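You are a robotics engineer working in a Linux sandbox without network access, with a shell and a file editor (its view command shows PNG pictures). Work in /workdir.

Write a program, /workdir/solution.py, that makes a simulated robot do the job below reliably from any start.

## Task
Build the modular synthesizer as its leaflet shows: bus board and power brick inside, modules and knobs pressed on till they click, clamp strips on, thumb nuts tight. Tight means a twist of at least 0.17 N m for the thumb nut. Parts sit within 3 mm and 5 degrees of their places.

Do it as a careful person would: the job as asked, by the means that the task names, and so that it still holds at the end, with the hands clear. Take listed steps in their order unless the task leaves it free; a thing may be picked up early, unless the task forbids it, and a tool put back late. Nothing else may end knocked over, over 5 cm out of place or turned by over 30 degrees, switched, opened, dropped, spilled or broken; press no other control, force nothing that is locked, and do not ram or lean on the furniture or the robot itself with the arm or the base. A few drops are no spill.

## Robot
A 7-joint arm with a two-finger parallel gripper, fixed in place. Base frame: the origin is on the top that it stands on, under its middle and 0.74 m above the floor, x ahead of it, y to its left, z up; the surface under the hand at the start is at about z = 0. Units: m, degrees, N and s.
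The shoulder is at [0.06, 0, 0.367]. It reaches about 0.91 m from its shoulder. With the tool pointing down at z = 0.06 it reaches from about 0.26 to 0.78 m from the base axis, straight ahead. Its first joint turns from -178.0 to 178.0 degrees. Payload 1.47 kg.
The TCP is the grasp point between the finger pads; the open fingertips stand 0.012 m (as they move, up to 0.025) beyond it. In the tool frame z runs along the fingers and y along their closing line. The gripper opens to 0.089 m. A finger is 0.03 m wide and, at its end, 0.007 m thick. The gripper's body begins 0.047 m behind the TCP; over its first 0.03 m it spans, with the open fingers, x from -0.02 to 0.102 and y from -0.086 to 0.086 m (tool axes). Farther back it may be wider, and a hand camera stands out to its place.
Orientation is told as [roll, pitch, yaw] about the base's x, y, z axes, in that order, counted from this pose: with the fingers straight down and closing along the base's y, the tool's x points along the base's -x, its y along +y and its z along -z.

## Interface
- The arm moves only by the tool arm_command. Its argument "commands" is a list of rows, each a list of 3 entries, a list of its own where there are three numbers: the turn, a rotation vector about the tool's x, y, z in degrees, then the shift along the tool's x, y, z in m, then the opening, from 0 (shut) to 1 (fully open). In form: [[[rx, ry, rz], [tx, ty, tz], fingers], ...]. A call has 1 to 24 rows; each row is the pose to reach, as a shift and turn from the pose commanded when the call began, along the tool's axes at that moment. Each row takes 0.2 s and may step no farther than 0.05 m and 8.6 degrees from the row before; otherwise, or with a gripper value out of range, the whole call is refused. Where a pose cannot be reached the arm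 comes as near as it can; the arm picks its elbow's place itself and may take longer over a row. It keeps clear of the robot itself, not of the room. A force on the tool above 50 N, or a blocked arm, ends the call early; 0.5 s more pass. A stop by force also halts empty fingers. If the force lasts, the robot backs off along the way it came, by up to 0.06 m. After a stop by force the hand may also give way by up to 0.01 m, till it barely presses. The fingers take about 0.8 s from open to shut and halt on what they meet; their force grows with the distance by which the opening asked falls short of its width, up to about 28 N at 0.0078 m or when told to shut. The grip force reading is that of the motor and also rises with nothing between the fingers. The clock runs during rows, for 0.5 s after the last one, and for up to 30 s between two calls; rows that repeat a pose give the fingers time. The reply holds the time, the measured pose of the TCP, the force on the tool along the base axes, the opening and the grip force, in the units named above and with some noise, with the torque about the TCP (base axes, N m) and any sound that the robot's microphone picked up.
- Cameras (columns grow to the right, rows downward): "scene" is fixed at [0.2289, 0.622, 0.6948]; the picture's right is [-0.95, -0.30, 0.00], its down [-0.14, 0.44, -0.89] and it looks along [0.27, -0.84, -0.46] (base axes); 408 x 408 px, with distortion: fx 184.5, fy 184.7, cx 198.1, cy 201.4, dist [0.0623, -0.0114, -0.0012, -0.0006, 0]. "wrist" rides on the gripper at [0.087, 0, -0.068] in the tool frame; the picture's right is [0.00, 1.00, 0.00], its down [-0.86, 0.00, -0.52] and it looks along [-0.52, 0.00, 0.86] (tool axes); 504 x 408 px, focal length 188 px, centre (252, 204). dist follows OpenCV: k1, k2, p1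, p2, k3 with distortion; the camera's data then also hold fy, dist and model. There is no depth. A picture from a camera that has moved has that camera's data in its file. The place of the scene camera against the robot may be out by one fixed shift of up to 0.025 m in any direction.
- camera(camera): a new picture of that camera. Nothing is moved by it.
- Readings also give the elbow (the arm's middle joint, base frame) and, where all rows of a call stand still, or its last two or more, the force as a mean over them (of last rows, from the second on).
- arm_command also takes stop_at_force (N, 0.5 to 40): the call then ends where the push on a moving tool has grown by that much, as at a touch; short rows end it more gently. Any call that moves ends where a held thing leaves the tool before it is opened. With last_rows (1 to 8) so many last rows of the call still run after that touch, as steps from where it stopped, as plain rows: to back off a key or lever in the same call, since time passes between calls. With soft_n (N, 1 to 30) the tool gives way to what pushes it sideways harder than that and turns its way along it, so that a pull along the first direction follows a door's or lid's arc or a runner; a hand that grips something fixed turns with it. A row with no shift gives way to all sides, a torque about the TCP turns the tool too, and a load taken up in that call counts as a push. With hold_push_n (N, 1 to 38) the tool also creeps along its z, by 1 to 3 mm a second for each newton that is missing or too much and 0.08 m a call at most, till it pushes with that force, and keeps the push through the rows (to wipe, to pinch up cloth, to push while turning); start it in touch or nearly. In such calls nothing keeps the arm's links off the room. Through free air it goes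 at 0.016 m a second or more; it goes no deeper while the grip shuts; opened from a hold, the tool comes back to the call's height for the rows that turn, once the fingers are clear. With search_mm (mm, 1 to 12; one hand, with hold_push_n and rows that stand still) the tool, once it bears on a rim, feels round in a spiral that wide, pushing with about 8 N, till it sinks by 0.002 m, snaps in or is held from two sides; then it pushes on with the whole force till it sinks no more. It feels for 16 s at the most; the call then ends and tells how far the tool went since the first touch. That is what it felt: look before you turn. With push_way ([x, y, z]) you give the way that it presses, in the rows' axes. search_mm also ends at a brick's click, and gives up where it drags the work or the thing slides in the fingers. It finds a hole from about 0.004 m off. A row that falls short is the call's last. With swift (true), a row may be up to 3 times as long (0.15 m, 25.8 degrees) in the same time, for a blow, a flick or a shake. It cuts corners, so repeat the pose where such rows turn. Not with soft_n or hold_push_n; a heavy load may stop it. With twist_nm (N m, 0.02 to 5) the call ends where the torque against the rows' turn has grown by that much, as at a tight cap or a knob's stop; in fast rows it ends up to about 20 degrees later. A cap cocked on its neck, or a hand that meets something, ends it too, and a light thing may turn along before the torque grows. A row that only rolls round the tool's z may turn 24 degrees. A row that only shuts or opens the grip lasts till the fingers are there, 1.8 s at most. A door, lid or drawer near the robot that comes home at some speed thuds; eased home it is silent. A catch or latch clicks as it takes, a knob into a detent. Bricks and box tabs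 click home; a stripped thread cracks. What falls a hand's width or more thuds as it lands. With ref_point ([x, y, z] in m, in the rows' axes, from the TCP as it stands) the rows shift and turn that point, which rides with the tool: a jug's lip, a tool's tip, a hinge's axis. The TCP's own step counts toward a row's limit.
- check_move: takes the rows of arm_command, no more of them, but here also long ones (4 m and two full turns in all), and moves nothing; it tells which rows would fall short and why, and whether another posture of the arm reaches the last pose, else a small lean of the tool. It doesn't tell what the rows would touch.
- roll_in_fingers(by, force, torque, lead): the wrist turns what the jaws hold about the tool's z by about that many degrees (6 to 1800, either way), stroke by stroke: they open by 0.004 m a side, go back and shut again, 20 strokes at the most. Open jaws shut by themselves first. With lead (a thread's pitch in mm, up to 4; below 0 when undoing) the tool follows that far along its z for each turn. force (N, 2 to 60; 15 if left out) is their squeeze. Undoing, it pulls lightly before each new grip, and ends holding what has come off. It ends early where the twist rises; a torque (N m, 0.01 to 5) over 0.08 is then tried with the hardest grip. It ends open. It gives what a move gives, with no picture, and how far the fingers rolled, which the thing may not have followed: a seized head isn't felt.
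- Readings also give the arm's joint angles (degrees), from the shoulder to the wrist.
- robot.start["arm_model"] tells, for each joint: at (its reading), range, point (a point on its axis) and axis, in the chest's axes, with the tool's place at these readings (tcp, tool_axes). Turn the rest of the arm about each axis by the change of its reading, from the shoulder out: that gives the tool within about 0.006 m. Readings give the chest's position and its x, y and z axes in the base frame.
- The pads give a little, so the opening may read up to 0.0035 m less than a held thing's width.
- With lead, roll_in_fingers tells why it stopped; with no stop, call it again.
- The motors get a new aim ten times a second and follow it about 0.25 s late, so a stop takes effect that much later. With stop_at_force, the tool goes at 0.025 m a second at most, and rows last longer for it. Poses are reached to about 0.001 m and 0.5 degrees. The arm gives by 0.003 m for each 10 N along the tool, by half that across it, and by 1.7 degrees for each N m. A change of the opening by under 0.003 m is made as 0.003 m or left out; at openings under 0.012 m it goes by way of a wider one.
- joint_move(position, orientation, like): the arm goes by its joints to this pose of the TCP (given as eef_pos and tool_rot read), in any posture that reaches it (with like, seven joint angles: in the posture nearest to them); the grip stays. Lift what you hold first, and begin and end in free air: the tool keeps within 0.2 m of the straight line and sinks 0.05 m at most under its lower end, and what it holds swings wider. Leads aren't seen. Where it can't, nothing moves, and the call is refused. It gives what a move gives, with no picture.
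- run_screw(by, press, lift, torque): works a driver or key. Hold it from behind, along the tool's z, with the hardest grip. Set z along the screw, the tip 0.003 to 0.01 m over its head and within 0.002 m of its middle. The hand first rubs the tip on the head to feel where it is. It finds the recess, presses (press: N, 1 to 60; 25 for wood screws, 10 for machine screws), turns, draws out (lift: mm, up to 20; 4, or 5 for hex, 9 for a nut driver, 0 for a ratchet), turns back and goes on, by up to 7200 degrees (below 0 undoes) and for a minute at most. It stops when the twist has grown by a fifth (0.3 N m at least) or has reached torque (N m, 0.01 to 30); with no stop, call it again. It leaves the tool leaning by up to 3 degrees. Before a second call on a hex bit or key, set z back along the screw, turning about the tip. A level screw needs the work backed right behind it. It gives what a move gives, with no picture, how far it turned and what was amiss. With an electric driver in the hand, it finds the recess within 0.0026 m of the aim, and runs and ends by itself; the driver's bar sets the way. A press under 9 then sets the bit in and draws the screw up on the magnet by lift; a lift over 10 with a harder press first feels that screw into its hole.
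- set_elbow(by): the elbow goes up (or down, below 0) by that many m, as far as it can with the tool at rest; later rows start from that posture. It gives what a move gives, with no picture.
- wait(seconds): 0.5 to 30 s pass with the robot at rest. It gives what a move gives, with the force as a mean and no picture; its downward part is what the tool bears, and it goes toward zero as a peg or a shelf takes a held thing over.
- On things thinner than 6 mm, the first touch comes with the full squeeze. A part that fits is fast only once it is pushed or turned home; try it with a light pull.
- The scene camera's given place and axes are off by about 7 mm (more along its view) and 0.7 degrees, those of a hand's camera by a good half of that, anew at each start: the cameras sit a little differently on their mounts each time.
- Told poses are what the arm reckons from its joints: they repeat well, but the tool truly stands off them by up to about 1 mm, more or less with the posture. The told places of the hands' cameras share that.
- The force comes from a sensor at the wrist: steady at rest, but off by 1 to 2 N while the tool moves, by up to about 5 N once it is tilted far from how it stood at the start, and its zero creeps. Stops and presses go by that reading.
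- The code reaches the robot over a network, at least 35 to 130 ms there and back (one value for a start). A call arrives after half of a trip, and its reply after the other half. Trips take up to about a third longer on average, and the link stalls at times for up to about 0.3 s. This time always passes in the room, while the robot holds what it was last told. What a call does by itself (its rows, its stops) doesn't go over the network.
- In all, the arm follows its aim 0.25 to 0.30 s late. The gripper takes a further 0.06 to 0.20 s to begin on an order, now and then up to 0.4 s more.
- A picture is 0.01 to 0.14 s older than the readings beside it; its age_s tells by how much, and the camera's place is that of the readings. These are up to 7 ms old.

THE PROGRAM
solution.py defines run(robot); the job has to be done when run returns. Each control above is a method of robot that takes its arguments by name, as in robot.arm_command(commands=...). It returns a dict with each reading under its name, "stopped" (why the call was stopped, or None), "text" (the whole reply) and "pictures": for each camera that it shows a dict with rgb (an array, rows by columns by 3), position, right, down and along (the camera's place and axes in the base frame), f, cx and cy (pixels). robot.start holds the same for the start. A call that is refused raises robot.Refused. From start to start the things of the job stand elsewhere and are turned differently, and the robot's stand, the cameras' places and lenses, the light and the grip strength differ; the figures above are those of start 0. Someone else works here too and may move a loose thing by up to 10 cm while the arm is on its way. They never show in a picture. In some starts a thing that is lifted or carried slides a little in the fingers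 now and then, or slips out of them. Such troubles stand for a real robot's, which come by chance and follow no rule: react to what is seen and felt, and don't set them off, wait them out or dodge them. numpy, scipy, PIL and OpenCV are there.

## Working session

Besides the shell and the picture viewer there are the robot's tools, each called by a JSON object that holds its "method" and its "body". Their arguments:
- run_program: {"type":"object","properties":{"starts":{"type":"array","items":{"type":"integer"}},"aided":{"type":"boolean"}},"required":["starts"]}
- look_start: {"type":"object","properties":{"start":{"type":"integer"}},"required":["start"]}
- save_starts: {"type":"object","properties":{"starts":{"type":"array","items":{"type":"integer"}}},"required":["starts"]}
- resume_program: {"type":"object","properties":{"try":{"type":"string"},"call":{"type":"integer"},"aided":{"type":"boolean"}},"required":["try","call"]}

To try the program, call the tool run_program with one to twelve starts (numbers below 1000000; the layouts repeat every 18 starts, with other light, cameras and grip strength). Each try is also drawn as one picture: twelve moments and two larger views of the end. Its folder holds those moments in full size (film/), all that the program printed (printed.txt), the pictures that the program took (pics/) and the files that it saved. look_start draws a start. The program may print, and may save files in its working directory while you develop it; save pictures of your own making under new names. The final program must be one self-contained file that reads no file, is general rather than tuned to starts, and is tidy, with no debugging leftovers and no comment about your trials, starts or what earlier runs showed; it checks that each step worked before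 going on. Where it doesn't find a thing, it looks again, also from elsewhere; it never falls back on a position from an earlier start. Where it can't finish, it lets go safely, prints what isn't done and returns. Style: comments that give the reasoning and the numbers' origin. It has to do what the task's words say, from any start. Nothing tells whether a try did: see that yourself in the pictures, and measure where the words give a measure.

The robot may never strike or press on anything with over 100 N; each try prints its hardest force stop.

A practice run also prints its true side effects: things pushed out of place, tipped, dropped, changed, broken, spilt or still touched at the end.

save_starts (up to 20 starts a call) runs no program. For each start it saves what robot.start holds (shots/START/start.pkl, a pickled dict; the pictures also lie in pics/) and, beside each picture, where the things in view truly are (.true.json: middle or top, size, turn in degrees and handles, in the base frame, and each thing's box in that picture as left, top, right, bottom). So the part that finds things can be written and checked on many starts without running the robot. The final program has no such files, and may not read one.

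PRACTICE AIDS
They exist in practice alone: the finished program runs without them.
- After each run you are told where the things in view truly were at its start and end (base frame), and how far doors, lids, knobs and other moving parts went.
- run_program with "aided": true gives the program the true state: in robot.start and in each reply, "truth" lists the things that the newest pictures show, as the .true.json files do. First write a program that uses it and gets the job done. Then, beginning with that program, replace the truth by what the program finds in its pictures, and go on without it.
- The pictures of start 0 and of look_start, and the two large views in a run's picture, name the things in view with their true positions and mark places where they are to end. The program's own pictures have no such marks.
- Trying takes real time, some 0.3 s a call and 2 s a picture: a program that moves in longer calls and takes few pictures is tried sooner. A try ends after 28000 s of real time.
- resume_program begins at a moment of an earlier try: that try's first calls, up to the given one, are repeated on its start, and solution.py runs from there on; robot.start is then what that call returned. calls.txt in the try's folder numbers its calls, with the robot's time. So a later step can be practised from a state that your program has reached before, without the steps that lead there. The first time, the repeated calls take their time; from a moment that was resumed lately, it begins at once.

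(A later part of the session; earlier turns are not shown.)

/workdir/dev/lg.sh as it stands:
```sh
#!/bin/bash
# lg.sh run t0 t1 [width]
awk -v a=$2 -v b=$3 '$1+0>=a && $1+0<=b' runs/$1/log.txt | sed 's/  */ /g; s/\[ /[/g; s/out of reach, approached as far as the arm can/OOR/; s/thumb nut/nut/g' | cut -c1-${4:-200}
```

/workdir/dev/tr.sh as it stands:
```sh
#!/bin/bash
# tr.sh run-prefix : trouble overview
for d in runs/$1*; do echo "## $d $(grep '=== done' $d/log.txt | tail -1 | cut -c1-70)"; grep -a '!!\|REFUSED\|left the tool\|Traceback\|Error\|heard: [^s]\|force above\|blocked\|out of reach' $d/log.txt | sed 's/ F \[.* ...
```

{"method": "run_program", "body": {"starts": [133,134,135,136,137,138,139,140,141,142,143,144]}}

```text
start 133: the program ran to its end; ended at 1237 s after 517 calls; force stops 0; side effects: none; picture: runs/038_start133/film.png
truly, at the start (base frame, m): synthesizer case middle [0.22, -0.35, 0.034], turned 90.0 degrees; bus board middle [0.464, -0.37, 0.025], turned 87.0 degrees; power brick middle [0.35, -0.571, 0.013], turned 90.0 degrees; clamp strip middle [0.409, -0.368, 0.022], turned 87.0 degrees; clamp strip middle [0.362, -0.365, 0.022], turned 87.0 degrees; red oscillator module middle [0.351, -0.647, 0.026], turned 90.0 degrees; blue filter module middle [0.209, -0.647, 0.026], turned 90.0 degrees; yellow envelope module middle [0.209, -0.571, 0.026], turned 90.0 degrees; white mixer module middle [0.351, -0.723, 0.026], turned 90.0 degrees; green delay module middle [0.209, -0.723, 0.026], turned 90.0 degrees; thumb nut middle [0.195, -0.142, 0.011], turned 90.0 degrees; thumb nut middle [0.195, -0.092, 0.011], turned 90.0 degrees; thumb nut middle [0.195, -0.042, 0.011], turned 90.0 degrees; thumb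 nut middle [0.195, 0.008, 0.011], turned 90.0 degrees; encoder knob middle [0.305, -0.142, 0.013], turned 90.0 degrees; encoder knob middle [0.305, -0.092, 0.013], turned 90.0 degrees
truly, at the end (base frame, m): synthesizer case middle [0.217, -0.35, 0.034], turned 89.0 degrees; bus board middle [0.191, -0.35, 0.019], turned 89.0 degrees; power brick middle [0.243, -0.35, 0.017], turned 90.0 degrees; clamp strip middle [0.159, -0.348, 0.053], turned 89.0 degrees; clamp strip middle [0.273, -0.349, 0.053], turned 89.0 degrees; red oscillator module middle [0.216, -0.431, 0.05], turned 89.0 degrees; blue filter module middle [0.216, -0.391, 0.05], turned 89.0 degrees; yellow envelope module middle [0.217, -0.35, 0.05], turned 89.0 degrees; white mixer module middle [0.217, -0.268, 0.05], turned 89.0 degrees; green delay module middle [0.217, -0.309, 0.05], turned 89.0 degrees; thumb nut middle [0.276, -0.229, 0.064], turned -75.0 degrees; thumb nut middle [0.273, -0.473, 0.064], turned 63.0 degrees; thumb nut middle [0.157, -0.471, 0.064], turned -3.0 degrees; thumb nut middle [0.16, -0.227, 0.064], turned 29.0 degrees; encoder knob middle [0.184, -0.309, 0.06], turned 180.0 degrees; encoder knob middle [0.184, -0.349, 0.06], turned 105.0 degrees
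The synthesizer is built.

start 134: the program ran to its end; ended at 1343 s after 520 calls; force stops 0; side effects: none; picture: runs/038_start134/film.png
truly, at the start (base frame, m): synthesizer case middle [0.22, -0.4, 0.034], turned 90.0 degrees; bus board middle [0.472, -0.314, 0.012], turned 111.0 degrees; power brick middle [0.359, -0.62, 0.013], turned 90.0 degrees; clamp strip middle [0.389, -0.414, 0.022], turned 91.0 degrees; clamp strip middle [0.342, -0.415, 0.022], turned 91.0 degrees; red oscillator module middle [0.36, -0.696, 0.026], turned 90.0 degrees; blue filter module middle [0.218, -0.695, 0.026], turned 90.0 degrees; yellow envelope module middle [0.214, -0.608, 0.026], turned 102.0 degrees; white mixer module middle [0.359, -0.772, 0.026], turned 90.0 degrees; green delay module middle [0.217, -0.771, 0.026], turned 90.0 degrees; thumb nut middle [0.167, -0.191, 0.011], turned 84.0 degrees; thumb nut middle [0.172, -0.142, 0.011], turned 84.0 degrees; thumb nut middle [0.177, -0.092, 0.011], turned 84.0 degrees; thumb nut middle [0.182, -0.042, 0.011], turned 84.0 degrees; encoder knob middle [0.276, -0.203, 0.013], turned 84.0 degrees; encoder knob middle [0.281, -0.153, 0.013], turned 84.0 degrees
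truly, at the end (base frame, m): synthesizer case middle [0.218, -0.399, 0.034], turned 90.0 degrees; bus board middle [0.192, -0.399, 0.019], turned 90.0 degrees; power brick middle [0.245, -0.399, 0.017], turned 90.0 degrees; clamp strip middle [0.16, -0.4, 0.053], turned 90.0 degrees; clamp strip middle [0.277, -0.399, 0.053], turned 90.0 degrees; red oscillator module middle [0.219, -0.48, 0.05], turned 90.0 degrees; blue filter module middle [0.219, -0.44, 0.05], turned 91.0 degrees; yellow envelope module middle [0.218, -0.399, 0.05], turned 90.0 degrees; white mixer module middle [0.218, -0.317, 0.05], turned 90.0 degrees; green delay module middle [0.218, -0.358, 0.05], turned 90.0 degrees; thumb nut middle [0.277, -0.52, 0.064], turned -53.0 degrees; thumb nut middle [0.161, -0.521, 0.064], turned 26.0 degrees; thumb nut middle [0.275, -0.276, 0.064], turned -3.0 degrees; thumb nut middle [0.159, -0.277, 0.064], turned 38.0 degrees; encoder knob middle [0.185, -0.317, 0.06], turned 174.0 degrees; encoder knob middle [0.185, -0.358, 0.06], turned 114.0 degrees
The synthesizer is built.

start 135: the program ran to its end; ended at 1305 s after 514 calls; force stops 0; side effects: none; picture: runs/038_start135/film.png
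truly, at the start (base frame, m): synthesizer case middle [0.474, -0.155, 0.034], turned 137.0 degrees; bus board middle [0.631, 0.02, 0.025], turned 141.0 degrees; power brick middle [0.7, -0.222, 0.013], turned -140.0 degrees; clamp strip middle [0.597, -0.023, 0.022], turned 141.0 degrees; clamp strip middle [0.568, -0.06, 0.022], turned 141.0 degrees; red oscillator module middle [0.776, -0.28, 0.026], turned 135.0 degrees; blue filter module middle [0.676, -0.38, 0.026], turned 135.0 degrees; yellow envelope module middle [0.622, -0.327, 0.026], turned 135.0 degrees; white mixer module middle [0.83, -0.334, 0.026], turned 135.0 degrees; green delay module middle [0.73, -0.434, 0.026], turned 135.0 degrees; thumb nut middle [0.309, -0.033, 0.011], turned 135.0 degrees; thumb nut middle [0.274, 0.002, 0.011], turned 135.0 degrees; thumb nut middle [0.238, 0.038, 0.011], turned 135.0 degrees; thumb nut middle [0.203, 0.073, 0.011], turned 135.0 degrees; encoder knob middle [0.387, 0.045, 0.013], turned 135.0 degrees; encoder knob middle [0.351, 0.08, 0.013], turned 135.0 degrees
truly, at the end (base frame, m): synthesizer case middle [0.472, -0.156, 0.034], turned 137.0 degrees; bus board middle [0.455, -0.175, 0.019], turned 137.0 degrees; power brick middle [0.491, -0.137, 0.017], turned -43.0 degrees; clamp strip middle [0.433, -0.198, 0.053], turned 137.0 degrees; clamp strip middle [0.513, -0.114, 0.053], turned 137.0 degrees; red oscillator module middle [0.532, -0.212, 0.05], turned 137.0 degrees; blue filter module middle [0.502, -0.184, 0.05], turned 137.0 degrees; yellow envelope module middle [0.472, -0.156, 0.05], turned 137.0 degrees; white mixer module middle [0.413, -0.1, 0.05], turned 137.0 degrees; green delay module middle [0.442, -0.128, 0.05],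 turned 137.0 degrees; thumb nut middle [0.343, -0.115, 0.064], turned 106.0 degrees; thumb nut middle [0.601, -0.197, 0.064], turned 93.0 degrees; thumb nut middle [0.423, -0.03, 0.064], turned 67.0 degrees; thumb nut middle [0.522, -0.282, 0.064], turned 96.0 degrees; encoder knob middle [0.39, -0.124, 0.06], turned -118.0 degrees; encoder knob middle [0.45, -0.18, 0.06], turned 167.0 degrees
The synthesizer is built.

start 136: the program ran to its end; ended at 1233 s after 520 calls; force stops 0; side effects: none; picture: runs/038_start136/film.png
truly, at the start (base frame, m): synthesizer case middle [0.226, -0.339, 0.034], turned 92.0 degrees; bus board middle [0.476, -0.331, 0.025], turned 85.0 degrees; power brick middle [0.356, -0.587, 0.013], turned 98.0 degrees; clamp strip middle [0.405, -0.339, 0.022], turned 90.0 degrees; clamp strip middle [0.358, -0.339, 0.022], turned 90.0 degrees; red oscillator module middle [0.351, -0.647, 0.026], turned 90.0 degrees; blue filter module middle [0.209, -0.647, 0.026], turned 90.0 degrees; yellow envelope module middle [0.209, -0.571, 0.026], turned 90.0 degrees; white mixer module middle [0.351, -0.723, 0.026], turned 90.0 degrees; green delay module middle [0.209, -0.723, 0.026], turned 90.0 degrees; thumb nut middle [0.195, -0.142, 0.011], turned 90.0 degrees; thumb nut middle [0.195, -0.092, 0.011], turned 90.0 degrees; thumb nut middle [0.195, -0.042, 0.011], turned 90.0 degrees; thumb nut middle [0.195, 0.008, 0.011], turned 90.0 degrees; encoder knob middle [0.305, -0.142, 0.013], turned 90.0 degrees; encoder knob middle [0.305, -0.092, 0.013], turned 90.0 degrees
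truly, at the end (base frame, m): synthesizer case middle [0.224, -0.339, 0.034], turned 92.0 degrees; bus board middle [0.198, -0.34, 0.019], turned 92.0 degrees; power brick middle [0.25, -0.337, 0.017], turned -88.0 degrees; clamp strip middle [0.166, -0.342, 0.053], turned 92.0 degrees; clamp strip middle [0.282, -0.337, 0.053], turned 93.0 degrees; red oscillator module middle [0.228, -0.42, 0.05], turned 92.0 degrees; blue filter module middle [0.226, -0.38, 0.05], turned 93.0 degrees; yellow envelope module middle [0.224, -0.339, 0.05], turned 93.0 degrees; white mixer module middle [0.221, -0.257, 0.05], turned 93.0 degrees; green delay module middle [0.222, -0.298, 0.05], turned 92.0 degrees; thumb nut middle [0.287, -0.458, 0.064], turned -59.0 degrees; thumb nut middle [0.277, -0.214, 0.064], turned 7.0 degrees; thumb nut middle [0.172, -0.463, 0.064], turned -12.0 degrees; thumb nut middle [0.161, -0.22, 0.064], turned 24.0 degrees; encoder knob middle [0.188, -0.259, 0.06], turned 168.0 degrees; encoder knob middle [0.191, -0.34, 0.06], turned 107.0 degrees
The synthesizer is built.

start 137: the program ran to its end; ended at 1242 s after 508 calls; force stops 0; side effects: none; picture: runs/038_start137/film.png
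truly, at the start (base frame, m): synthesizer case middle [0.467, -0.15, 0.034], turned 136.0 degrees; bus board middle [0.611, -0.005, 0.025], turned 135.0 degrees; power brick middle [0.741, -0.209, 0.013], turned -138.0 degrees; clamp strip middle [0.572, -0.044, 0.022], turned 135.0 degrees; clamp strip middle [0.539, -0.077, 0.022], turned 135.0 degrees; red oscillator module middle [0.776, -0.28, 0.026], turned 135.0 degrees; blue filter module middle [0.676, -0.38, 0.026], turned 135.0 degrees; yellow envelope module middle [0.622, -0.327, 0.026], turned 135.0 degrees; white mixer module middle [0.83, -0.334, 0.026], turned 135.0 degrees; green delay module middle [0.73, -0.434, 0.026], turned 135.0 degrees; thumb nut middle [0.309, -0.033, 0.011], turned 135.0 degrees; thumb nut middle [0.274, 0.002, 0.011], turned 135.0 degrees; thumb nut middle [0.238, 0.038, 0.011], turned 135.0 degrees; thumb nut middle [0.203, 0.073, 0.011], turned 135.0 degrees; encoder knob middle [0.387, 0.045, 0.013], turned 135.0 degrees; encoder knob middle [0.351, 0.08, 0.013], turned 135.0 degrees
truly, at the end (base frame, m): synthesizer case middle [0.465, -0.152, 0.034], turned 136.0 degrees; bus board middle [0.447, -0.171, 0.019], turned 136.0 degrees; power brick middle [0.483, -0.132, 0.017], turned -44.0 degrees; clamp strip middle [0.506, -0.11, 0.053], turned 136.0 degrees; clamp strip middle [0.426, -0.193, 0.053], turned 136.0 degrees; red oscillator module middle [0.524, -0.209, 0.05], turned 136.0 degrees; blue filter module middle [0.494, -0.18, 0.05], turned 136.0 degrees; yellow envelope module middle [0.465, -0.152, 0.05], turned 136.0 degrees; white mixer module middle [0.407, -0.095, 0.05], turned 136.0 degrees; green delay module middle [0.436, -0.123, 0.05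], turned 136.0 degrees; thumb nut middle [0.593, -0.195, 0.064], turned 119.0 degrees; thumb nut middle [0.512, -0.278, 0.064], turned 76.0 degrees; thumb nut middle [0.418, -0.025, 0.064], turned 77.0 degrees; thumb nut middle [0.337, -0.108, 0.064], turned 91.0 degrees; encoder knob middle [0.384, -0.118, 0.06], turned -119.0 degrees; encoder knob middle [0.413, -0.147, 0.06], turned 166.0 degrees
The synthesizer is built.

start 138: the program ran to its end; ended at 1237 s after 497 calls; force stops 0; side effects: none; picture: runs/038_start138/film.png
truly, at the start (base frame, m): synthesizer case middle [0.22, -0.35, 0.034], turned 90.0 degrees; bus board middle [0.509, -0.474, 0.01], turned 83.0 degrees; power brick middle [0.323, -0.547, 0.013], turned 0.0 degrees; clamp strip middle [0.406, -0.352, 0.022], turned 94.0 degrees; clamp strip middle [0.359, -0.355, 0.022], turned 94.0 degrees; red oscillator module middle [0.351, -0.647, 0.026], turned 90.0 degrees; blue filter module middle [0.209, -0.647, 0.026], turned 90.0 degrees; yellow envelope module middle [0.087, -0.597, 0.022], turned 174.0 degrees; white mixer module middle [0.351, -0.723, 0.026], turned 90.0 degrees; green delay module middle [0.209, -0.723, 0.026], turned 90.0 degrees; thumb nut middle [0.195, -0.142, 0.011], turned 90.0 degrees; thumb nut middle [0.195, -0.092, 0.011], turned 90.0 degrees; thumb nut middle [0.195, -0.042, 0.011], turned 90.0 degrees; thumb nut middle [0.195, 0.008, 0.011], turned 90.0 degrees; encoder knob middle [0.305, -0.142, 0.013], turned 90.0 degrees; encoder knob middle [0.305, -0.092, 0.013], turned 90.0 degrees
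truly, at the end (base frame, m): synthesizer case middle [0.217, -0.35, 0.034], turned 89.0 degrees; bus board middle [0.191, -0.349, 0.019], turned 89.0 degrees; power brick middle [0.243, -0.351, 0.017], turned 88.0 degrees; clamp strip middle [0.159, -0.349, 0.053], turned 89.0 degrees; clamp strip middle [0.275, -0.351, 0.054], turned 89.0 degrees; red oscillator module middle [0.215, -0.431, 0.05], turned 89.0 degrees; blue filter module middle [0.216, -0.391, 0.05], turned 88.0 degrees; yellow envelope module middle [0.217, -0.35, 0.05], turned 89.0 degrees; white mixer module middle [0.219, -0.268, 0.05], turned 88.0 degrees; green delay module middle [0.218, -0.309, 0.05], turned 88.0 degrees; thumb nut middle [0.272, -0.473, 0.065], turned -53.0 degrees; thumb nut middle [0.162, -0.227, 0.064], turned -2.0 degrees; thumb nut middle [0.278, -0.229, 0.064], turned 2.0 degrees; thumb nut middle [0.156, -0.47, 0.064], turned -8.0 degrees; encoder knob middle [0.186, -0.267, 0.06], turned 164.0 degrees; encoder knob middle [0.184, -0.349, 0.06], turned 104.0 degrees
The synthesizer is built.

start 139: the program ran to its end; ended at 2244 s after 920 calls; force stops 0; side effects: none; picture: runs/038_start139/film.png
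truly, at the start (base frame, m): synthesizer case middle [0.474, -0.163, 0.034], turned 135.0 degrees; bus board middle [0.678, 0.009, 0.015], turned -47.0 degrees; power brick middle [0.737, -0.225, 0.013], turned 62.0 degrees; clamp strip middle [0.6, -0.049, 0.022], turned 133.0 degrees; clamp strip middle [0.566, -0.081, 0.022], turned 133.0 degrees; red oscillator module middle [0.776, -0.28, 0.026], turned 135.0 degrees; blue filter module middle [0.676, -0.38, 0.026], turned 135.0 degrees; yellow envelope module middle [0.622, -0.327, 0.026], turned 135.0 degrees; white mixer module middle [0.83, -0.334, 0.026], turned 135.0 degrees; green delay module middle [0.73, -0.434, 0.026], turned 135.0 degrees; thumb nut middle [0.296, -0.039, 0.011], turned 128.0 degrees; thumb nut middle [0.265, 0.0, 0.011], turned 128.0 degrees; thumb nut middle [0.235, 0.04, 0.011], turned 128.0 degrees; thumb nut middle [0.204, 0.079, 0.011], turned 128.0 degrees; encoder knob middle [0.383, 0.028, 0.013], turned 128.0 degrees; encoder knob middle [0.352, 0.068, 0.013], turned 128.0 degrees
truly, at the end (base frame, m): synthesizer case middle [0.471, -0.163, 0.034], turned 134.0 degrees; bus board middle [0.452, -0.181, 0.019], turned -46.0 degrees; power brick middle [0.49, -0.145, 0.017], turned 134.0 degrees; clamp strip middle [0.513, -0.123, 0.053], turned 134.0 degrees; clamp strip middle [0.43, -0.204, 0.053], turned 134.0 degrees; red oscillator module middle [0.528, -0.222, 0.05], turned 134.0 degrees; blue filter module middle [0.499, -0.193, 0.05], turned 134.0 degrees; yellow envelope module middle [0.471, -0.163, 0.05], turned 134.0 degrees; white mixer module middle [0.414, -0.105, 0.05], turned 134.0 degrees; green delay module middle [0.442, -0.134, 0.05], turned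 134.0 degrees; thumb nut middle [0.597, -0.21, 0.064], turned 86.0 degrees; thumb nut middle [0.515, -0.291, 0.064], turned 66.0 degrees; thumb nut middle [0.427, -0.036, 0.064], turned 50.0 degrees; thumb nut middle [0.344, -0.117, 0.064], turned 65.0 degrees; encoder knob middle [0.39, -0.128, 0.06], turned -128.0 degrees; encoder knob middle [0.419, -0.157, 0.06], turned 156.0 degrees
The synthesizer is built.

start 140: the program ran to its end; ended at 1216 s after 501 calls; force stops 0; side effects: none; picture: runs/038_start140/film.png
truly, at the start (base frame, m): synthesizer case middle [0.22, -0.35, 0.034], turned 90.0 degrees; bus board middle [0.488, -0.42, 0.019], turned -95.0 degrees; power brick middle [0.392, -0.581, 0.013], turned 133.0 degrees; clamp strip middle [0.401, -0.373, 0.022], turned 92.0 degrees; clamp strip middle [0.354, -0.375, 0.022], turned 92.0 degrees; red oscillator module middle [0.351, -0.647, 0.026], turned 90.0 degrees; blue filter module middle [0.209, -0.647, 0.026], turned 90.0 degrees; yellow envelope module middle [0.209, -0.571, 0.026], turned 90.0 degrees; white mixer module middle [0.351, -0.723, 0.026], turned 90.0 degrees; green delay module middle [0.209, -0.723, 0.026], turned 90.0 degrees; encoder knob middle [0.305, -0.142, 0.013], turned 90.0 degrees; encoder knob middle [0.305, -0.092, 0.013], turned 90.0 degrees; encoder knob middle [0.305, -0.042, 0.013], turned 90.0 degrees; encoder knob middle [0.305, 0.008, 0.013], turned 90.0 degrees; knob tray middle [0.25, -0.067, 0.006], turned 90.0 degrees; strip rest middle [0.41, -0.373, 0.009], turned 92.0 degrees
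truly, at the end (base frame, m): synthesizer case middle [0.219, -0.349, 0.034], turned 90.0 degrees; bus board middle [0.193, -0.349, 0.019], turned 90.0 degrees; power brick middle [0.245, -0.349, 0.017], turned -90.0 degrees; clamp strip middle [0.161, -0.35, 0.053], turned 90.0 degrees; clamp strip middle [0.277, -0.35, 0.053], turned 90.0 degrees; red oscillator module middle [0.219, -0.43, 0.05], turned 90.0 degrees; blue filter module middle [0.219, -0.39, 0.05], turned 90.0 degrees; yellow envelope module middle [0.219, -0.349, 0.05], turned 90.0 degrees; white mixer module middle [0.219, -0.267, 0.05], turned 90.0 degrees; green delay module middle [0.219, -0.308, 0.05], turned 90.0 degrees; thumb nut middle [0.161, -0.227, 0.064], turned -63.0 degrees; thumb nut middle [0.277, -0.471, 0.064], turned 61.0 degrees; thumb nut middle [0.277, -0.227, 0.064], turned -1.0 degrees; thumb nut middle [0.161, -0.471, 0.064], turned 49.0 degrees; encoder knob middle [0.186, -0.308, 0.06], turned -180.0 degrees; encoder knob middle [0.186, -0.268, 0.06], turned 148.0 degrees
The synthesizer is built.

start 141: the program ran to its end; ended at 1379 s after 529 calls; force stops 0; side effects: none; picture: runs/038_start141/film.png
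truly, at the start (base frame, m): synthesizer case middle [0.474, -0.163, 0.034], turned 135.0 degrees; bus board middle [0.741, -0.106, 0.016], turned -41.0 degrees; power brick middle [0.699, -0.23, 0.013], turned -171.0 degrees; clamp strip middle [0.613, -0.053, 0.022], turned 139.0 degrees; clamp strip middle [0.582, -0.088, 0.022], turned 139.0 degrees; red oscillator module middle [0.776, -0.28, 0.026], turned 135.0 degrees; blue filter module middle [0.676, -0.38, 0.026], turned 135.0 degrees; yellow envelope module middle [0.605, -0.332, 0.026], turned 132.0 degrees; white mixer module middle [0.83, -0.334, 0.026], turned 135.0 degrees; green delay module middle [0.73, -0.434, 0.026], turned 135.0 degrees; thumb nut middle [0.299, -0.044, 0.011], turned 133.0 degrees; thumb nut middle [0.265, -0.007, 0.011], turned 133.0 degrees; thumb nut middle [0.231, 0.03, 0.011], turned 133.0 degrees; thumb nut middle [0.197, 0.067, 0.011], turned 133.0 degrees; encoder knob middle [0.38, 0.031, 0.013], turned 133.0 degrees; encoder knob middle [0.346, 0.068, 0.013], turned 133.0 degrees
truly, at the end (base frame, m): synthesizer case middle [0.47, -0.164, 0.034], turned 135.0 degrees; bus board middle [0.452, -0.182, 0.019], turned -45.0 degrees; power brick middle [0.488, -0.145, 0.017], turned -46.0 degrees; clamp strip middle [0.43, -0.205, 0.053], turned 135.0 degrees; clamp strip middle [0.512, -0.123, 0.053], turned 135.0 degrees; red oscillator module middle [0.528, -0.222, 0.05], turned 135.0 degrees; blue filter module middle [0.499, -0.193, 0.05], turned 134.0 degrees; yellow envelope module middle [0.47, -0.164, 0.05], turned 134.0 degrees; white mixer module middle [0.413, -0.106, 0.05], turned 135.0 degrees; green delay module middle [0.441, -0.135, 0.05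], turned 135.0 degrees; thumb nut middle [0.597, -0.21, 0.064], turned 114.0 degrees; thumb nut middle [0.426, -0.036, 0.064], turned 75.0 degrees; thumb nut middle [0.515, -0.291, 0.064], turned 73.0 degrees; thumb nut middle [0.343, -0.118, 0.064], turned 77.0 degrees; encoder knob middle [0.418, -0.158, 0.06], turned -153.0 degrees; encoder knob middle [0.389, -0.129, 0.06], turned -18.0 degrees
The synthesizer is built.

start 142: the program ran to its end; ended at 1339 s after 513 calls; force stops 0; side effects: none; picture: runs/038_start142/film.png
truly, at the start (base frame, m): synthesizer case middle [0.474, -0.163, 0.034], turned 135.0 degrees; bus board middle [0.632, 0.019, 0.025], turned 131.0 degrees; power brick middle [0.722, -0.227, 0.013], turned 135.0 degrees; clamp strip middle [0.591, -0.017, 0.022], turned 131.0 degrees; clamp strip middle [0.555, -0.048, 0.022], turned 131.0 degrees; red oscillator module middle [0.776, -0.28, 0.026], turned 135.0 degrees; blue filter module middle [0.676, -0.38, 0.026], turned 135.0 degrees; yellow envelope module middle [0.622, -0.327, 0.026], turned 135.0 degrees; white mixer module middle [0.83, -0.334, 0.026], turned 135.0 degrees; green delay module middle [0.73, -0.434, 0.026], turned 135.0 degrees; thumb nut middle [0.309, -0.033, 0.011], turned 135.0 degrees; thumb nut middle [0.274, 0.002, 0.011], turned 135.0 degrees; thumb nut middle [0.238, 0.038, 0.011], turned 135.0 degrees; thumb nut middle [0.203, 0.073, 0.011], turned 135.0 degrees; encoder knob middle [0.387, 0.045, 0.013], turned 135.0 degrees; encoder knob middle [0.351, 0.08, 0.013], turned 135.0 degrees
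truly, at the end (base frame, m): synthesizer case middle [0.472, -0.163, 0.034], turned 135.0 degrees; bus board middle [0.455, -0.182, 0.019], turned 135.0 degrees; power brick middle [0.491, -0.144, 0.017], turned 135.0 degrees; clamp strip middle [0.514, -0.123, 0.053], turned 135.0 degrees; clamp strip middle [0.432, -0.205, 0.053], turned 135.0 degrees; red oscillator module middle [0.53, -0.221, 0.05], turned 135.0 degrees; blue filter module middle [0.501, -0.192, 0.05], turned 135.0 degrees; yellow envelope module middle [0.472, -0.163, 0.05], turned 135.0 degrees; white mixer module middle [0.414, -0.106, 0.05], turned 135.0 degrees; green delay module middle [0.443, -0.135, 0.05], turned 135.0 degrees; thumb nut middle [0.6, -0.208, 0.064], turned 121.0 degrees; thumb nut middle [0.345, -0.119, 0.064], turned 59.0 degrees; thumb nut middle [0.426, -0.036, 0.064], turned 76.0 degrees; thumb nut middle [0.518, -0.291, 0.064], turned 90.0 degrees; encoder knob middle [0.391, -0.129, 0.06], turned -120.0 degrees; encoder knob middle [0.42, -0.158, 0.06], turned 165.0 degrees
The synthesizer is built.

start 143: the program ran to its end; ended at 1293 s after 520 calls; force stops 0; side effects: none; picture: runs/038_start143/film.png
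truly, at the start (base frame, m): synthesizer case middle [0.474, -0.163, 0.034], turned 135.0 degrees; bus board middle [0.634, 0.018, 0.025], turned 135.0 degrees; power brick middle [0.748, -0.196, 0.013], turned 82.0 degrees; clamp strip middle [0.595, -0.021, 0.022], turned 135.0 degrees; clamp strip middle [0.562, -0.054, 0.022], turned 135.0 degrees; red oscillator module middle [0.776, -0.28, 0.026], turned 135.0 degrees; blue filter module middle [0.676, -0.38, 0.026], turned 135.0 degrees; yellow envelope module middle [0.622, -0.327, 0.026], turned 135.0 degrees; white mixer module middle [0.83, -0.334, 0.026], turned 135.0 degrees; green delay module middle [0.73, -0.434, 0.026], turned 135.0 degrees; thumb nut middle [0.309, -0.033, 0.011], turned 135.0 degrees; thumb nut middle [0.274, 0.002, 0.011], turned 135.0 degrees; thumb nut middle [0.238, 0.038, 0.011], turned 135.0 degrees; thumb nut middle [0.203, 0.073, 0.011], turned 135.0 degrees; encoder knob middle [0.387, 0.045, 0.013], turned 135.0 degrees; encoder knob middle [0.351, 0.08, 0.013], turned 135.0 degrees
truly, at the end (base frame, m): synthesizer case middle [0.473, -0.163, 0.034], turned 134.0 degrees; bus board middle [0.455, -0.181, 0.019], turned 135.0 degrees; power brick middle [0.491, -0.145, 0.017], turned 134.0 degrees; clamp strip middle [0.432, -0.204, 0.053], turned 134.0 degrees; clamp strip middle [0.515, -0.123, 0.053], turned 134.0 degrees; red oscillator module middle [0.53, -0.221, 0.05], turned 134.0 degrees; blue filter module middle [0.502, -0.192, 0.05], turned 134.0 degrees; yellow envelope module middle [0.473, -0.163, 0.05], turned 134.0 degrees; white mixer module middle [0.416, -0.105, 0.05], turned 134.0 degrees; green delay module middle [0.444, -0.134, 0.05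], turned 134.0 degrees; thumb nut middle [0.6, -0.21, 0.064], turned 117.0 degrees; thumb nut middle [0.346, -0.117, 0.064], turned 59.0 degrees; thumb nut middle [0.517, -0.291, 0.064], turned 49.0 degrees; thumb nut middle [0.429, -0.035, 0.064], turned 92.0 degrees; encoder knob middle [0.392, -0.128, 0.06], turned -120.0 degrees; encoder knob middle [0.421, -0.157, 0.06], turned 165.0 degrees
The synthesizer is built.

start 144: the program ran to its end; ended at 1328 s after 518 calls; force stops 0; side effects: none; picture: runs/038_start144/film.png
truly, at the start (base frame, m): synthesizer case middle [0.474, -0.163, 0.034], turned 135.0 degrees; bus board middle [0.68, 0.005, 0.016], turned -38.0 degrees; power brick middle [0.711, -0.249, 0.013], turned -166.0 degrees; clamp strip middle [0.608, -0.056, 0.022], turned 142.0 degrees; clamp strip middle [0.579, -0.093, 0.022], turned 142.0 degrees; red oscillator module middle [0.776, -0.28, 0.026], turned 135.0 degrees; blue filter module middle [0.676, -0.38, 0.026], turned 135.0 degrees; yellow envelope module middle [0.622, -0.327, 0.026], turned 135.0 degrees; white mixer module middle [0.83, -0.334, 0.026], turned 135.0 degrees; green delay module middle [0.73, -0.434, 0.026], turned 135.0 degrees; thumb nut middle [0.309, -0.033, 0.011], turned 135.0 degrees; thumb nut middle [0.274, 0.002, 0.011], turned 135.0 degrees; thumb nut middle [0.238, 0.038, 0.011], turned 135.0 degrees; thumb nut middle [0.203, 0.073, 0.011], turned 135.0 degrees; encoder knob middle [0.387, 0.045, 0.013], turned 135.0 degrees; encoder knob middle [0.351, 0.08, 0.013], turned 135.0 degrees
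truly, at the end (base frame, m): synthesizer case middle [0.474, -0.162, 0.034], turned 135.0 degrees; bus board middle [0.456, -0.182, 0.019], turned 135.0 degrees; power brick middle [0.492, -0.144, 0.017], turned -45.0 degrees; clamp strip middle [0.433, -0.204, 0.053], turned 135.0 degrees; clamp strip middle [0.516, -0.122, 0.053], turned 135.0 degrees; red oscillator module middle [0.531, -0.22, 0.05], turned 135.0 degrees; blue filter module middle [0.503, -0.191, 0.05], turned 135.0 degrees; yellow envelope module middle [0.474, -0.162, 0.05], turned 135.0 degrees; white mixer module middle [0.416, -0.105, 0.05], turned 135.0 degrees; green delay module middle [0.445, -0.134, 0.05], turned 135.0 degrees; thumb nut middle [0.347, -0.117, 0.064], turned 119.0 degrees; thumb nut middle [0.429, -0.035, 0.064], turned 74.0 degrees; thumb nut middle [0.601, -0.208, 0.064], turned 110.0 degrees; thumb nut middle [0.519, -0.29, 0.064], turned 94.0 degrees; encoder knob middle [0.393, -0.128, 0.06], turned -120.0 degrees; encoder knob middle [0.421, -0.157, 0.06], turned 165.0 degrees
The synthesizer is built.
```

```bash
cd /workdir; dev/tr.sh 038 30 | cut -c1-130
```

```text
## runs/038_start133 1230.3 === done knob [81. 33. 52.] real 1915 cpu 104
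1126.4 #459 arm_7 [356.8 -85.2 97.6 y-14.6 T0.3] F [1.0, 0.4, 0.7] w 29.9 [-38 -8 47 173 26 14 -91] stops so far: 1 | st
1126.4 !! the hand did not get over the knob.
1236.9 !! The synthesizer is built.
## runs/038_start134 1336.0 === done knob [81. 33. 52.] real 2064 cpu 126
 272.7 #131 arm_24 [-353.7 -104.9 141.5 y168.0 T34.9] stopped in row 5: the held thing left the tool
 274.1 !! the white module slipped out of the fingers.
1342.6 !! The synthesizer is built.
## runs/038_start135 1298.5 === done knob [81. 33. 52.] real 2070 cpu 137
1304.7 !! The synthesizer is built.
## runs/038_start136 1226.1 === done knob [81. 33. 52.] real 1825 cpu 91
 303.3 !! the white module is not where it was.
1232.5 !! The synthesizer is built.
## runs/038_start137 1235.5 === done knob [81. 33. 52.] real 1968 cpu 137
1241.6 !! The synthesizer is built.
## runs/038_start138 1229.8 === done knob [81. 33. 52.] real 1876 cpu 103
1236.5 !! The synthesizer is built.
## runs/038_start139 2237.6 === done knob [81. 33. 52.] real 3011 cpu 468
 77.8 !! the bus board is not where it was.
     x7
1063.5 #438 arm_9 [-226.7 -143.8 52.4 y-163.5 T2.0] out of reach, approached as far as the arm can: row 4 (row 4: the ar
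1065.6 !! the fingers did not get hold of the power brick.
1077.6 #447 arm_10 [-227.3 -144.2 60.4 y-163.4 T2.2] out of reach, approached as far as the arm can: row 2 (row 2: the a
1079.5 !! the fingers did not get hold of the power brick.
2244.1 !! The synthesizer is built.
## runs/038_start140 1209.8 === done knob [81. 33. 52.] real 1862 cpu 114
 112.0 !! the power brick is not where it was.
1216.3 !! The synthesizer is built.
## runs/038_start141 1372.8 === done knob [81. 33. 52.] real 2161 cpu 166
 186.2 !! the blue module is not where it was.
 338.1 #132 arm_16 [-51.0 164.2 139.5 y-166.4] stopped in row 4: the held thing left the tool
 339.6 !! the green module slipped out of the fingers.
1379.0 !! The synthesizer is built.
## runs/038_start142 1332.8 === done knob [81. 33. 52.] real 2103 cpu 142
1339.2 !! The synthesizer is built.
## runs/038_start143 1286.1 === done knob [81. 33. 52.] real 2054 cpu 137
 98.6 #37 arm_10 [-216.4 -169.7 63.7 y-143.2 T1.8] out of reach, approached as far as the arm can: row 2 (row 2: the arm
 100.4 !! the fingers did not get hold of the power brick.
1292.9 !! The synthesizer is built.
## runs/038_start144 1321.7 === done knob [81. 33. 52.] real 2008 cpu 160
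 177.8 #72 arm_13 [-270.6 -7.0 142.6 y-89.6 T11.0] stopped in row 4: the held thing left the tool
 179.3 !! the blue module slipped out of the fingers.
1328.2 !! The synthesizer is built.
```

```bash
cd /workdir; dev/lg.sh 038_start139 55 125 170 | head -60; grep -a '!!\|=== \|take \|survey' runs/038_start139/log.txt | awk '$1<1100' | cut -c1-150 | sed 's/  */ /g' | head -50
```

```text
 64.4 #19 arm_22 [308.2 -48.1 231.0 y-176.3] F [-0.2, -0.1, -0.4] w 88.7 [-4 -42 27 166 22 55 46] 
 64.4 #20 v9 survey
 64.4 survey pow0.93[-234.1 -141.9 14.6 y-73.4] red0.93[-297.3 -133.3 8.1 y0.0] blu0.91[-296.7 8.0 6.0 y0.1] yel0.93[-222.3 7.5 8.0 y-0.0] gre0.92[-372.3 8.1 6.1 y-0.1] w
 64.4 === install bus board [0 26 13] real 189 cpu 31
 69.2 #21 arm_13 [-23.2 -212.7 87.6 y-88.8] F [0.0, 0.0, -0.2] w 88.7 [-22 44 22 99 -23 41 -34] 
 69.2 #22 v10 locate
 69.2 confirm bus True 8 [0.77, 0.8] [-21.2 -263.2 10.9 y-2.3 T27.2] moved [0.3 2.2]
 69.2 take bus tool on part [0.0 1.4 31.6 y90.0 T10.0] open 20 tool [687.3 15.5 39.9 y-137.9 T17.1]
 75.7 #23 arm_24 [-25.3 -277.8 115.7 y121.7 T13.9] F [-0.3, -0.3, -0.4] w 19.5 [10 56 -9 66 0 69 109] 
 77.8 #24 arm_7 [-22.2 -286.1 70.7 y87.7 T17.2] F [-0.2, 0.2, 0.1] w 19.5 [14 66 -16 57 4 72 141] 
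 77.8 #25 v11 take
 77.8 confirm bus False 10 [0.8, 0.34] [-21.2 -263.2 10.9 y-2.3 T27.2] moved [0. 0.]
 77.8 !! Once more: the bus board is not where it was.
 84.1 #26 arm_7 [-19.9 -315.8 86.1 y91.6] F [-0.2, -0.2, -0.2] w 19.5 [11 55 -10 76 12 50 132] 
 84.1 #27 v12 locate
 84.1 confirm bus False 10 [0.8, 0.22] [-21.2 -263.2 10.9 y-2.3 T27.2] moved [0. 0.]
 84.1 note bus0.73[-19.3 -263.5 10.4 y-2.3 T26.9]
 96.5 #28 arm_23 [-218.2 -31.5 218.8 y-177.0 T14.9] F [0.0, -0.3, -0.5] w 19.5 [-30 33 4 94 -4 38 18] 
 96.5 #29 v13 survey
 104.2 #30 arm_18 [-0.6 -201.0 230.9 y-90.2] F [-0.1, -0.2, -0.2] w 19.5 [-25 25 26 103 -13 55 -38] 
 104.2 #31 v14 survey
 112.0 #32 arm_22 [308.8 -48.4 231.1 y-176.6] F [0.0, -0.3, 0.1] w 19.5 [-9 -45 33 166 27 57 42] 
 112.0 #33 v15 survey
 117.9 #34 arm_20 [0.4 18.0 230.3 y-95.9] F [-0.2, -0.1, -0.4] w 19.5 [-27 2 3 132 0 46 -62] 
 117.9 #35 v16 survey
 121.1 #36 arm_6 [2.1 168.4 231.7 y-100.3] F [-0.2, -0.2, -0.3] w 19.5 [-36 -4 -8 139 0 45 -77] 
 121.1 #37 v17 survey
 124.8 #38 arm_9 [-251.6 168.6 231.4 y-87.2] F [-0.1, 0.0, -0.4] w 19.5 [-42 42 -3 72 2 66 -93] 
 124.8 #39 v18 survey
 40.3 #16 v7 survey
 53.5 #18 v8 survey
 64.4 #20 v9 survey
 64.4 survey pow0.93[-234.1 -141.9 14.6 y-73.4] red0.93[-297.3 -133.3 8.1 y0.0] blu0.91[-296.7 8.0 6.0 y0.1] yel0.93[-222.3 7.5 8.0 y-0.0] gre0.92[-3
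 64.4 === install bus board [ 0 26 13] real 189 cpu 31
 69.2 take bus tool on part [0.0 1.4 31.6 y90.0 T10.0] open 20 tool [687.3 15.5 39.9 y-137.9 T17.1]
 77.8 !! Once more: the bus board is not where it was.
 96.5 #29 v13 survey
 104.2 #31 v14 survey
 112.0 #33 v15 survey
 117.9 #35 v16 survey
 121.1 #37 v17 survey
 124.8 #39 v18 survey
 129.7 #41 v19 survey
 134.9 #43 v20 survey
 134.9 survey pow0.93[-234.1 -141.9 14.6 y-73.4] red0.93[-297.3 -133.3 8.1 y0.0] blu0.91[-296.7 8.0 6.0 y0.1] yel0.93[-222.3 7.5 8.0 y-0.0] gre0.92[-3
 138.4 #45 v21 survey
 143.6 #47 v22 survey
 146.8 #49 v23 survey
 150.9 #51 v24 survey
 153.8 #53 v25 survey
 157.2 #55 v26 survey
 163.7 #57 v27 survey
 166.5 #59 v28 survey
 173.5 #61 v29 survey
 179.0 #63 v30 survey
 182.5 #65 v31 survey
 186.7 #67 v32 survey
 189.7 #69 v33 survey
 192.9 #71 v34 survey
 199.7 #73 v35 survey
 206.5 #77 v36 survey
 212.0 #79 v37 survey
 212.0 survey pow0.93[-234.1 -141.9 14.6 y-73.4] red0.93[-297.3 -133.3 8.1 y0.0] blu0.91[-296.7 8.0 6.0 y0.1] yel0.93[-222.3 7.5 8.0 y-0.0] gre0.92[-3
 217.6 take bus tool on part [0.0 1.4 31.6 y90.0 T10.0] open 20 tool [688.1 15.3 40.3 y-137.8 T17.4]
 226.0 !! Once more: the bus board is not where it was.
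 235.6 #86 v40 survey
 244.1 #88 v41 survey
 253.2 #90 v42 survey
 259.6 #92 v43 survey
 263.4 #94 v44 survey
 267.1 #96 v45 survey
 272.2 #98 v46 survey
 278.0 #100 v47 survey
 278.0 survey pow0.93[-234.1 -141.9 14.6 y-73.4] red0.93[-297.3 -133.3 8.1 y0.0] blu0.91[-296.7 8.0 6.0 y0.1] yel0.93[-222.3 7.5 8.0 y-0.0] gre0.92[-3
 281.9 #102 v48 survey
 287.2 #104 v49 survey
 290.7 #106 v50 survey
 295.0 #108 v51 survey
 298.0 #110 v52 survey
```

```bash
cd /workdir; dev/lg.sh 038_start133 1112 1140 420; echo; dev/lg.sh 038_start143 85 115 300
```

```text
1112.2 #452 arm_7 [-0.7 -32.8 93.7 y-89.8] F [0.7, 0.4, 1.1] w 0.0 [-87 17 23 144 -18 22 -48] stopped in row 7: TOUCH
1112.2 lowered True off [-0.19 -0.74 -0.53]
1114.2 #453 arm_7 hold_p=15 [-1.2 -33.0 93.4 y-89.8] F [-1.7, 4.6, 16.5] w 0.0 [-87 17 23 143 -18 21 -48] 
1116.2 #454 arm_7 hold_p=23 [-1.4 -33.2 93.3 y-89.8] F [-2.8, 6.7, 22.4] w 0.0 [-87 17 22 143 -18 22 -48] 
1118.2 #455 arm_7 hold_p=30 [-1.0 -33.0 92.1 y-89.8] F [-4.2, 9.5, 30.6] w 0.0 [-87 18 22 143 -19 21 -48] heard: snap
1119.1 #456 arm_1 [-0.1 -33.5 121.2 y-89.8] F [0.8, 0.4, 0.4] w 0.0 [-90 12 26 144 -12 26 -52] 
1119.1 === done knob [0. -33. 52.] real 1754 cpu 99
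1119.1 === install knob [0. 33. 52.] real 1754 cpu 99
1124.0 #457 arm_20 [307.2 -90.2 99.2 y2.6] F [0.9, 0.5, 0.9] w 0.0 [-54 -7 52 172 25 14 -119] 
1124.0 #458 v95 locate
1124.0 confirm kno True 9 [0.93, 0.93] [357.8 -85.0 3.6 y-89.5] moved [2.8 0. ]
1124.0 take kno tool on part [0.0 -0.0 29.5 y-0.0] open 30 tool [304.2 8.1 33.5 y75.0]
1126.4 #459 arm_7 [356.8 -85.2 97.6 y-14.6 T0.3] F [1.0, 0.4, 0.7] w 29.9 [-38 -8 47 173 26 14 -91] stops so far: 1 | stopped in row 6: the arm was blocked (arm near the robot's body)
1126.4 !! Once more: the hand did not get over the knob.
1127.6 #460 arm_2 [357.2 -85.0 162.6 y-14.5 T0.3] F [0.9, 0.5, 0.7] w 29.9 [-28 -32 38 172 32 38 -95] stops so far: 1
1129.2 #461 join0 [223.2 -46.9 162.1 y-49.8] F [0.9, 0.3, 0.9] w 29.9 [-30 -28 -2 174 -1 34 -70] stops so far: 1
1130.6 #462 arm_4 [223.1 -48.1 98.6 y-49.8] F [1.0, 0.2, 0.9] w 29.9 [-30 -7 -2 175 -1 12 -71] stops so far: 1
1130.6 #463 v96 locate
1130.6 confirm kno True 9 [0.95, 0.98] [258.2 -86.1 3.5 y-89.5] moved [1.6 0. ]
1130.6 take kno tool on part [0.0 -0.0 29.5 y-0.0] open 30 tool [304.4 -91.5 33.5 y-15.0]
1134.1 #464 arm_13 [258.3 -86.5 64.5 y-104.8 T0.4] F [0.7, 0.3, 0.9] w 29.9 [-31 8 6 169 -16 4 6] stops so far: 1
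1134.1 #465 v97 take
1134.1 confirm kno True 96 [0.78, 0.84] [258.1 -85.4 3.5 y-104.5] moved [0.7 0. ]
1137.2 #466 arm_10 [258.4 -85.9 32.9 y-104.7 T0.4] F [0.8, 0.4, 0.6] w 29.9 [-20 18 -5 167 -19 -5 9] stops so far: 1
1138.6 #467 arm_2 [258.3 -85.9 33.0 y-104.7 T0.4] F [0.9, 0.4, 0.9] w 19.1 [-20 18 -5 167 -19 -5 9] stops so far: 1

 86.7 #29 arm_15 [0.4 25.8 43.7 y-90.1 T0.4] F [0.1, 0.0, 0.2] w 9.9 [-40 30 12 134 -20 17 -55] stopped in row 14: TOUCH
 86.7 lowered True off [0.39 0.28 1.21]
 88.1 #30 arm_2 [0.6 26.5 43.7 y-90.1 T0.4] F [0.2, -0.2, 0.0] w 15.4 [-40 30 12 134 -20 17 -55] 
 89.1 #31 arm_2 [0.3 26.2 76.4 y-90.1 T0.4] F [-0.1, -0.3, 0.3] w 15.4 [-43 24 16 136 -17 21 -57] 
 89.1 #32 v13 bring
 89.1 case True 0.92 [474.1 -162.9 -0.0 y134.9]
 89.1 sits bus board True 0.83 [0.0 -0.2 1.0 y-0.1 T0.7]
 89.1 === done bus board [0 26 13] real 213 cpu 33
 89.1 === install power brick [0 -26 8] real 213 cpu 33
 93.4 #33 arm_17 [-172.1 -143.1 107.2 y-151.1] F [0.3, 0.3, 0.3] w 15.4 [-19 54 4 74 -4 53 2] 
 93.4 #34 v14 locate
 93.4 confirm pow True 7 [0.97, 0.99] [-217.8 -169.8 4.1 y-53.3] moved [6.7 0.1]
 93.4 take pow tool on part [0.0 0.0 31.1 y90.0] open 60 tool [748.1 -197.2 35.1 y-8.4]
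 96.4 #35 arm_6 [-217.0 -170.3 65.3 y-143.2] F [0.5, 0.3, 0.1] w 59.5 [-18 76 5 39 -6 65 -6] 
 96.4 #36 v15 take
 96.4 confirm pow True 14 [0.99, 0.78] [-217.3 -169.4 4.3 y126.7 T2.5] moved [0.7 2.5]
 98.6 #37 arm_10 [-216.4 -169.7 63.7 y-143.2 T1.8] F [0.2, 0.5, -0.1] w 59.5 [-17 83 5 25 -5 73 -6] OOR: row 2 (row 2: the arm is stretched; short by 0.011 m and 1.0 degrees)
 99.6 #38 arm_2 [-216.5 -169.5 63.9 y-143.2 T1.8] F [0.4, 0.4, 0.1] w 59.5 [-17 83 5 25 -5 73 -6] 
 100.4 #39 arm_1 [-216.0 -169.3 91.9 y-143.2 T2.0] F [-0.2, 0.3, -1.3] w 59.5 [-17 77 5 32 -5 73 -6] 
 100.4 !! Once more: the fingers did not get hold of the power brick.
 102.4 #40 arm_6 [-187.6 -154.6 192.9 y-150.9] F [0.3, 0.4, 0.0] w 59.5 [-17 51 1 63 -1 66 0] 
 103.2 #41 arm_1 [-187.8 -154.6 193.3 y-150.9] F [0.4, 0.3, 0.2] w 59.5 [-17 51 1 63 -1 66 0] 
 104.1 #42 join0 [-186.5 -153.7 190.2 y-150.9] F [0.4, 0.1, 0.2] w 59.5 [-17 51 1 64 -1 65 0] 
 105.3 #43 arm_3 [-186.9 -154.9 190.1 y-150.9 T0.3] F [0.6, 0.3, 0.0] w 59.5 [-16 52 1 63 -1 66 1] 
 105.3 #44 v16 locate
 105.3 confirm pow False [0.99] [-217.3 -169.4 4.3 y126.7 T2.5] moved [0. 0.]
 105.3 note pow0.99[-218.2 -170.3 6.7 y-53.4]
 109.5 #45 arm_10 [-184.4 -108.7 90.9 y-105.0 T14.9] F [0.5, -0.5, 0.5] w 59.5 [-27 47 8 95 -11 24 -41] 
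 109.5 #46 v17 locate
 109.5 confirm pow True 16 [0.99, 0.99] [-217.6 -169.8 4.1 y-53.3] moved [2.7 0.1]
 109.5 take pow tool on part [0.0 0.0 31.1 y90.0] open 60 tool [748.0 -197.1 35.1 y-8.4]
 112.7 #47 arm_11 [-218.0 -170.0 68.1 y-143.3] F [0.1, 0.1, 0.8] w 59.5 [-16 76 1 38 -2 66 -7] 
 112.7 #48 v18 take
 112.7 confirm pow True 17 [0.92, 0.73] [-218.2 -169.9 4.1 y126.6] moved [0.5 0.1]
```

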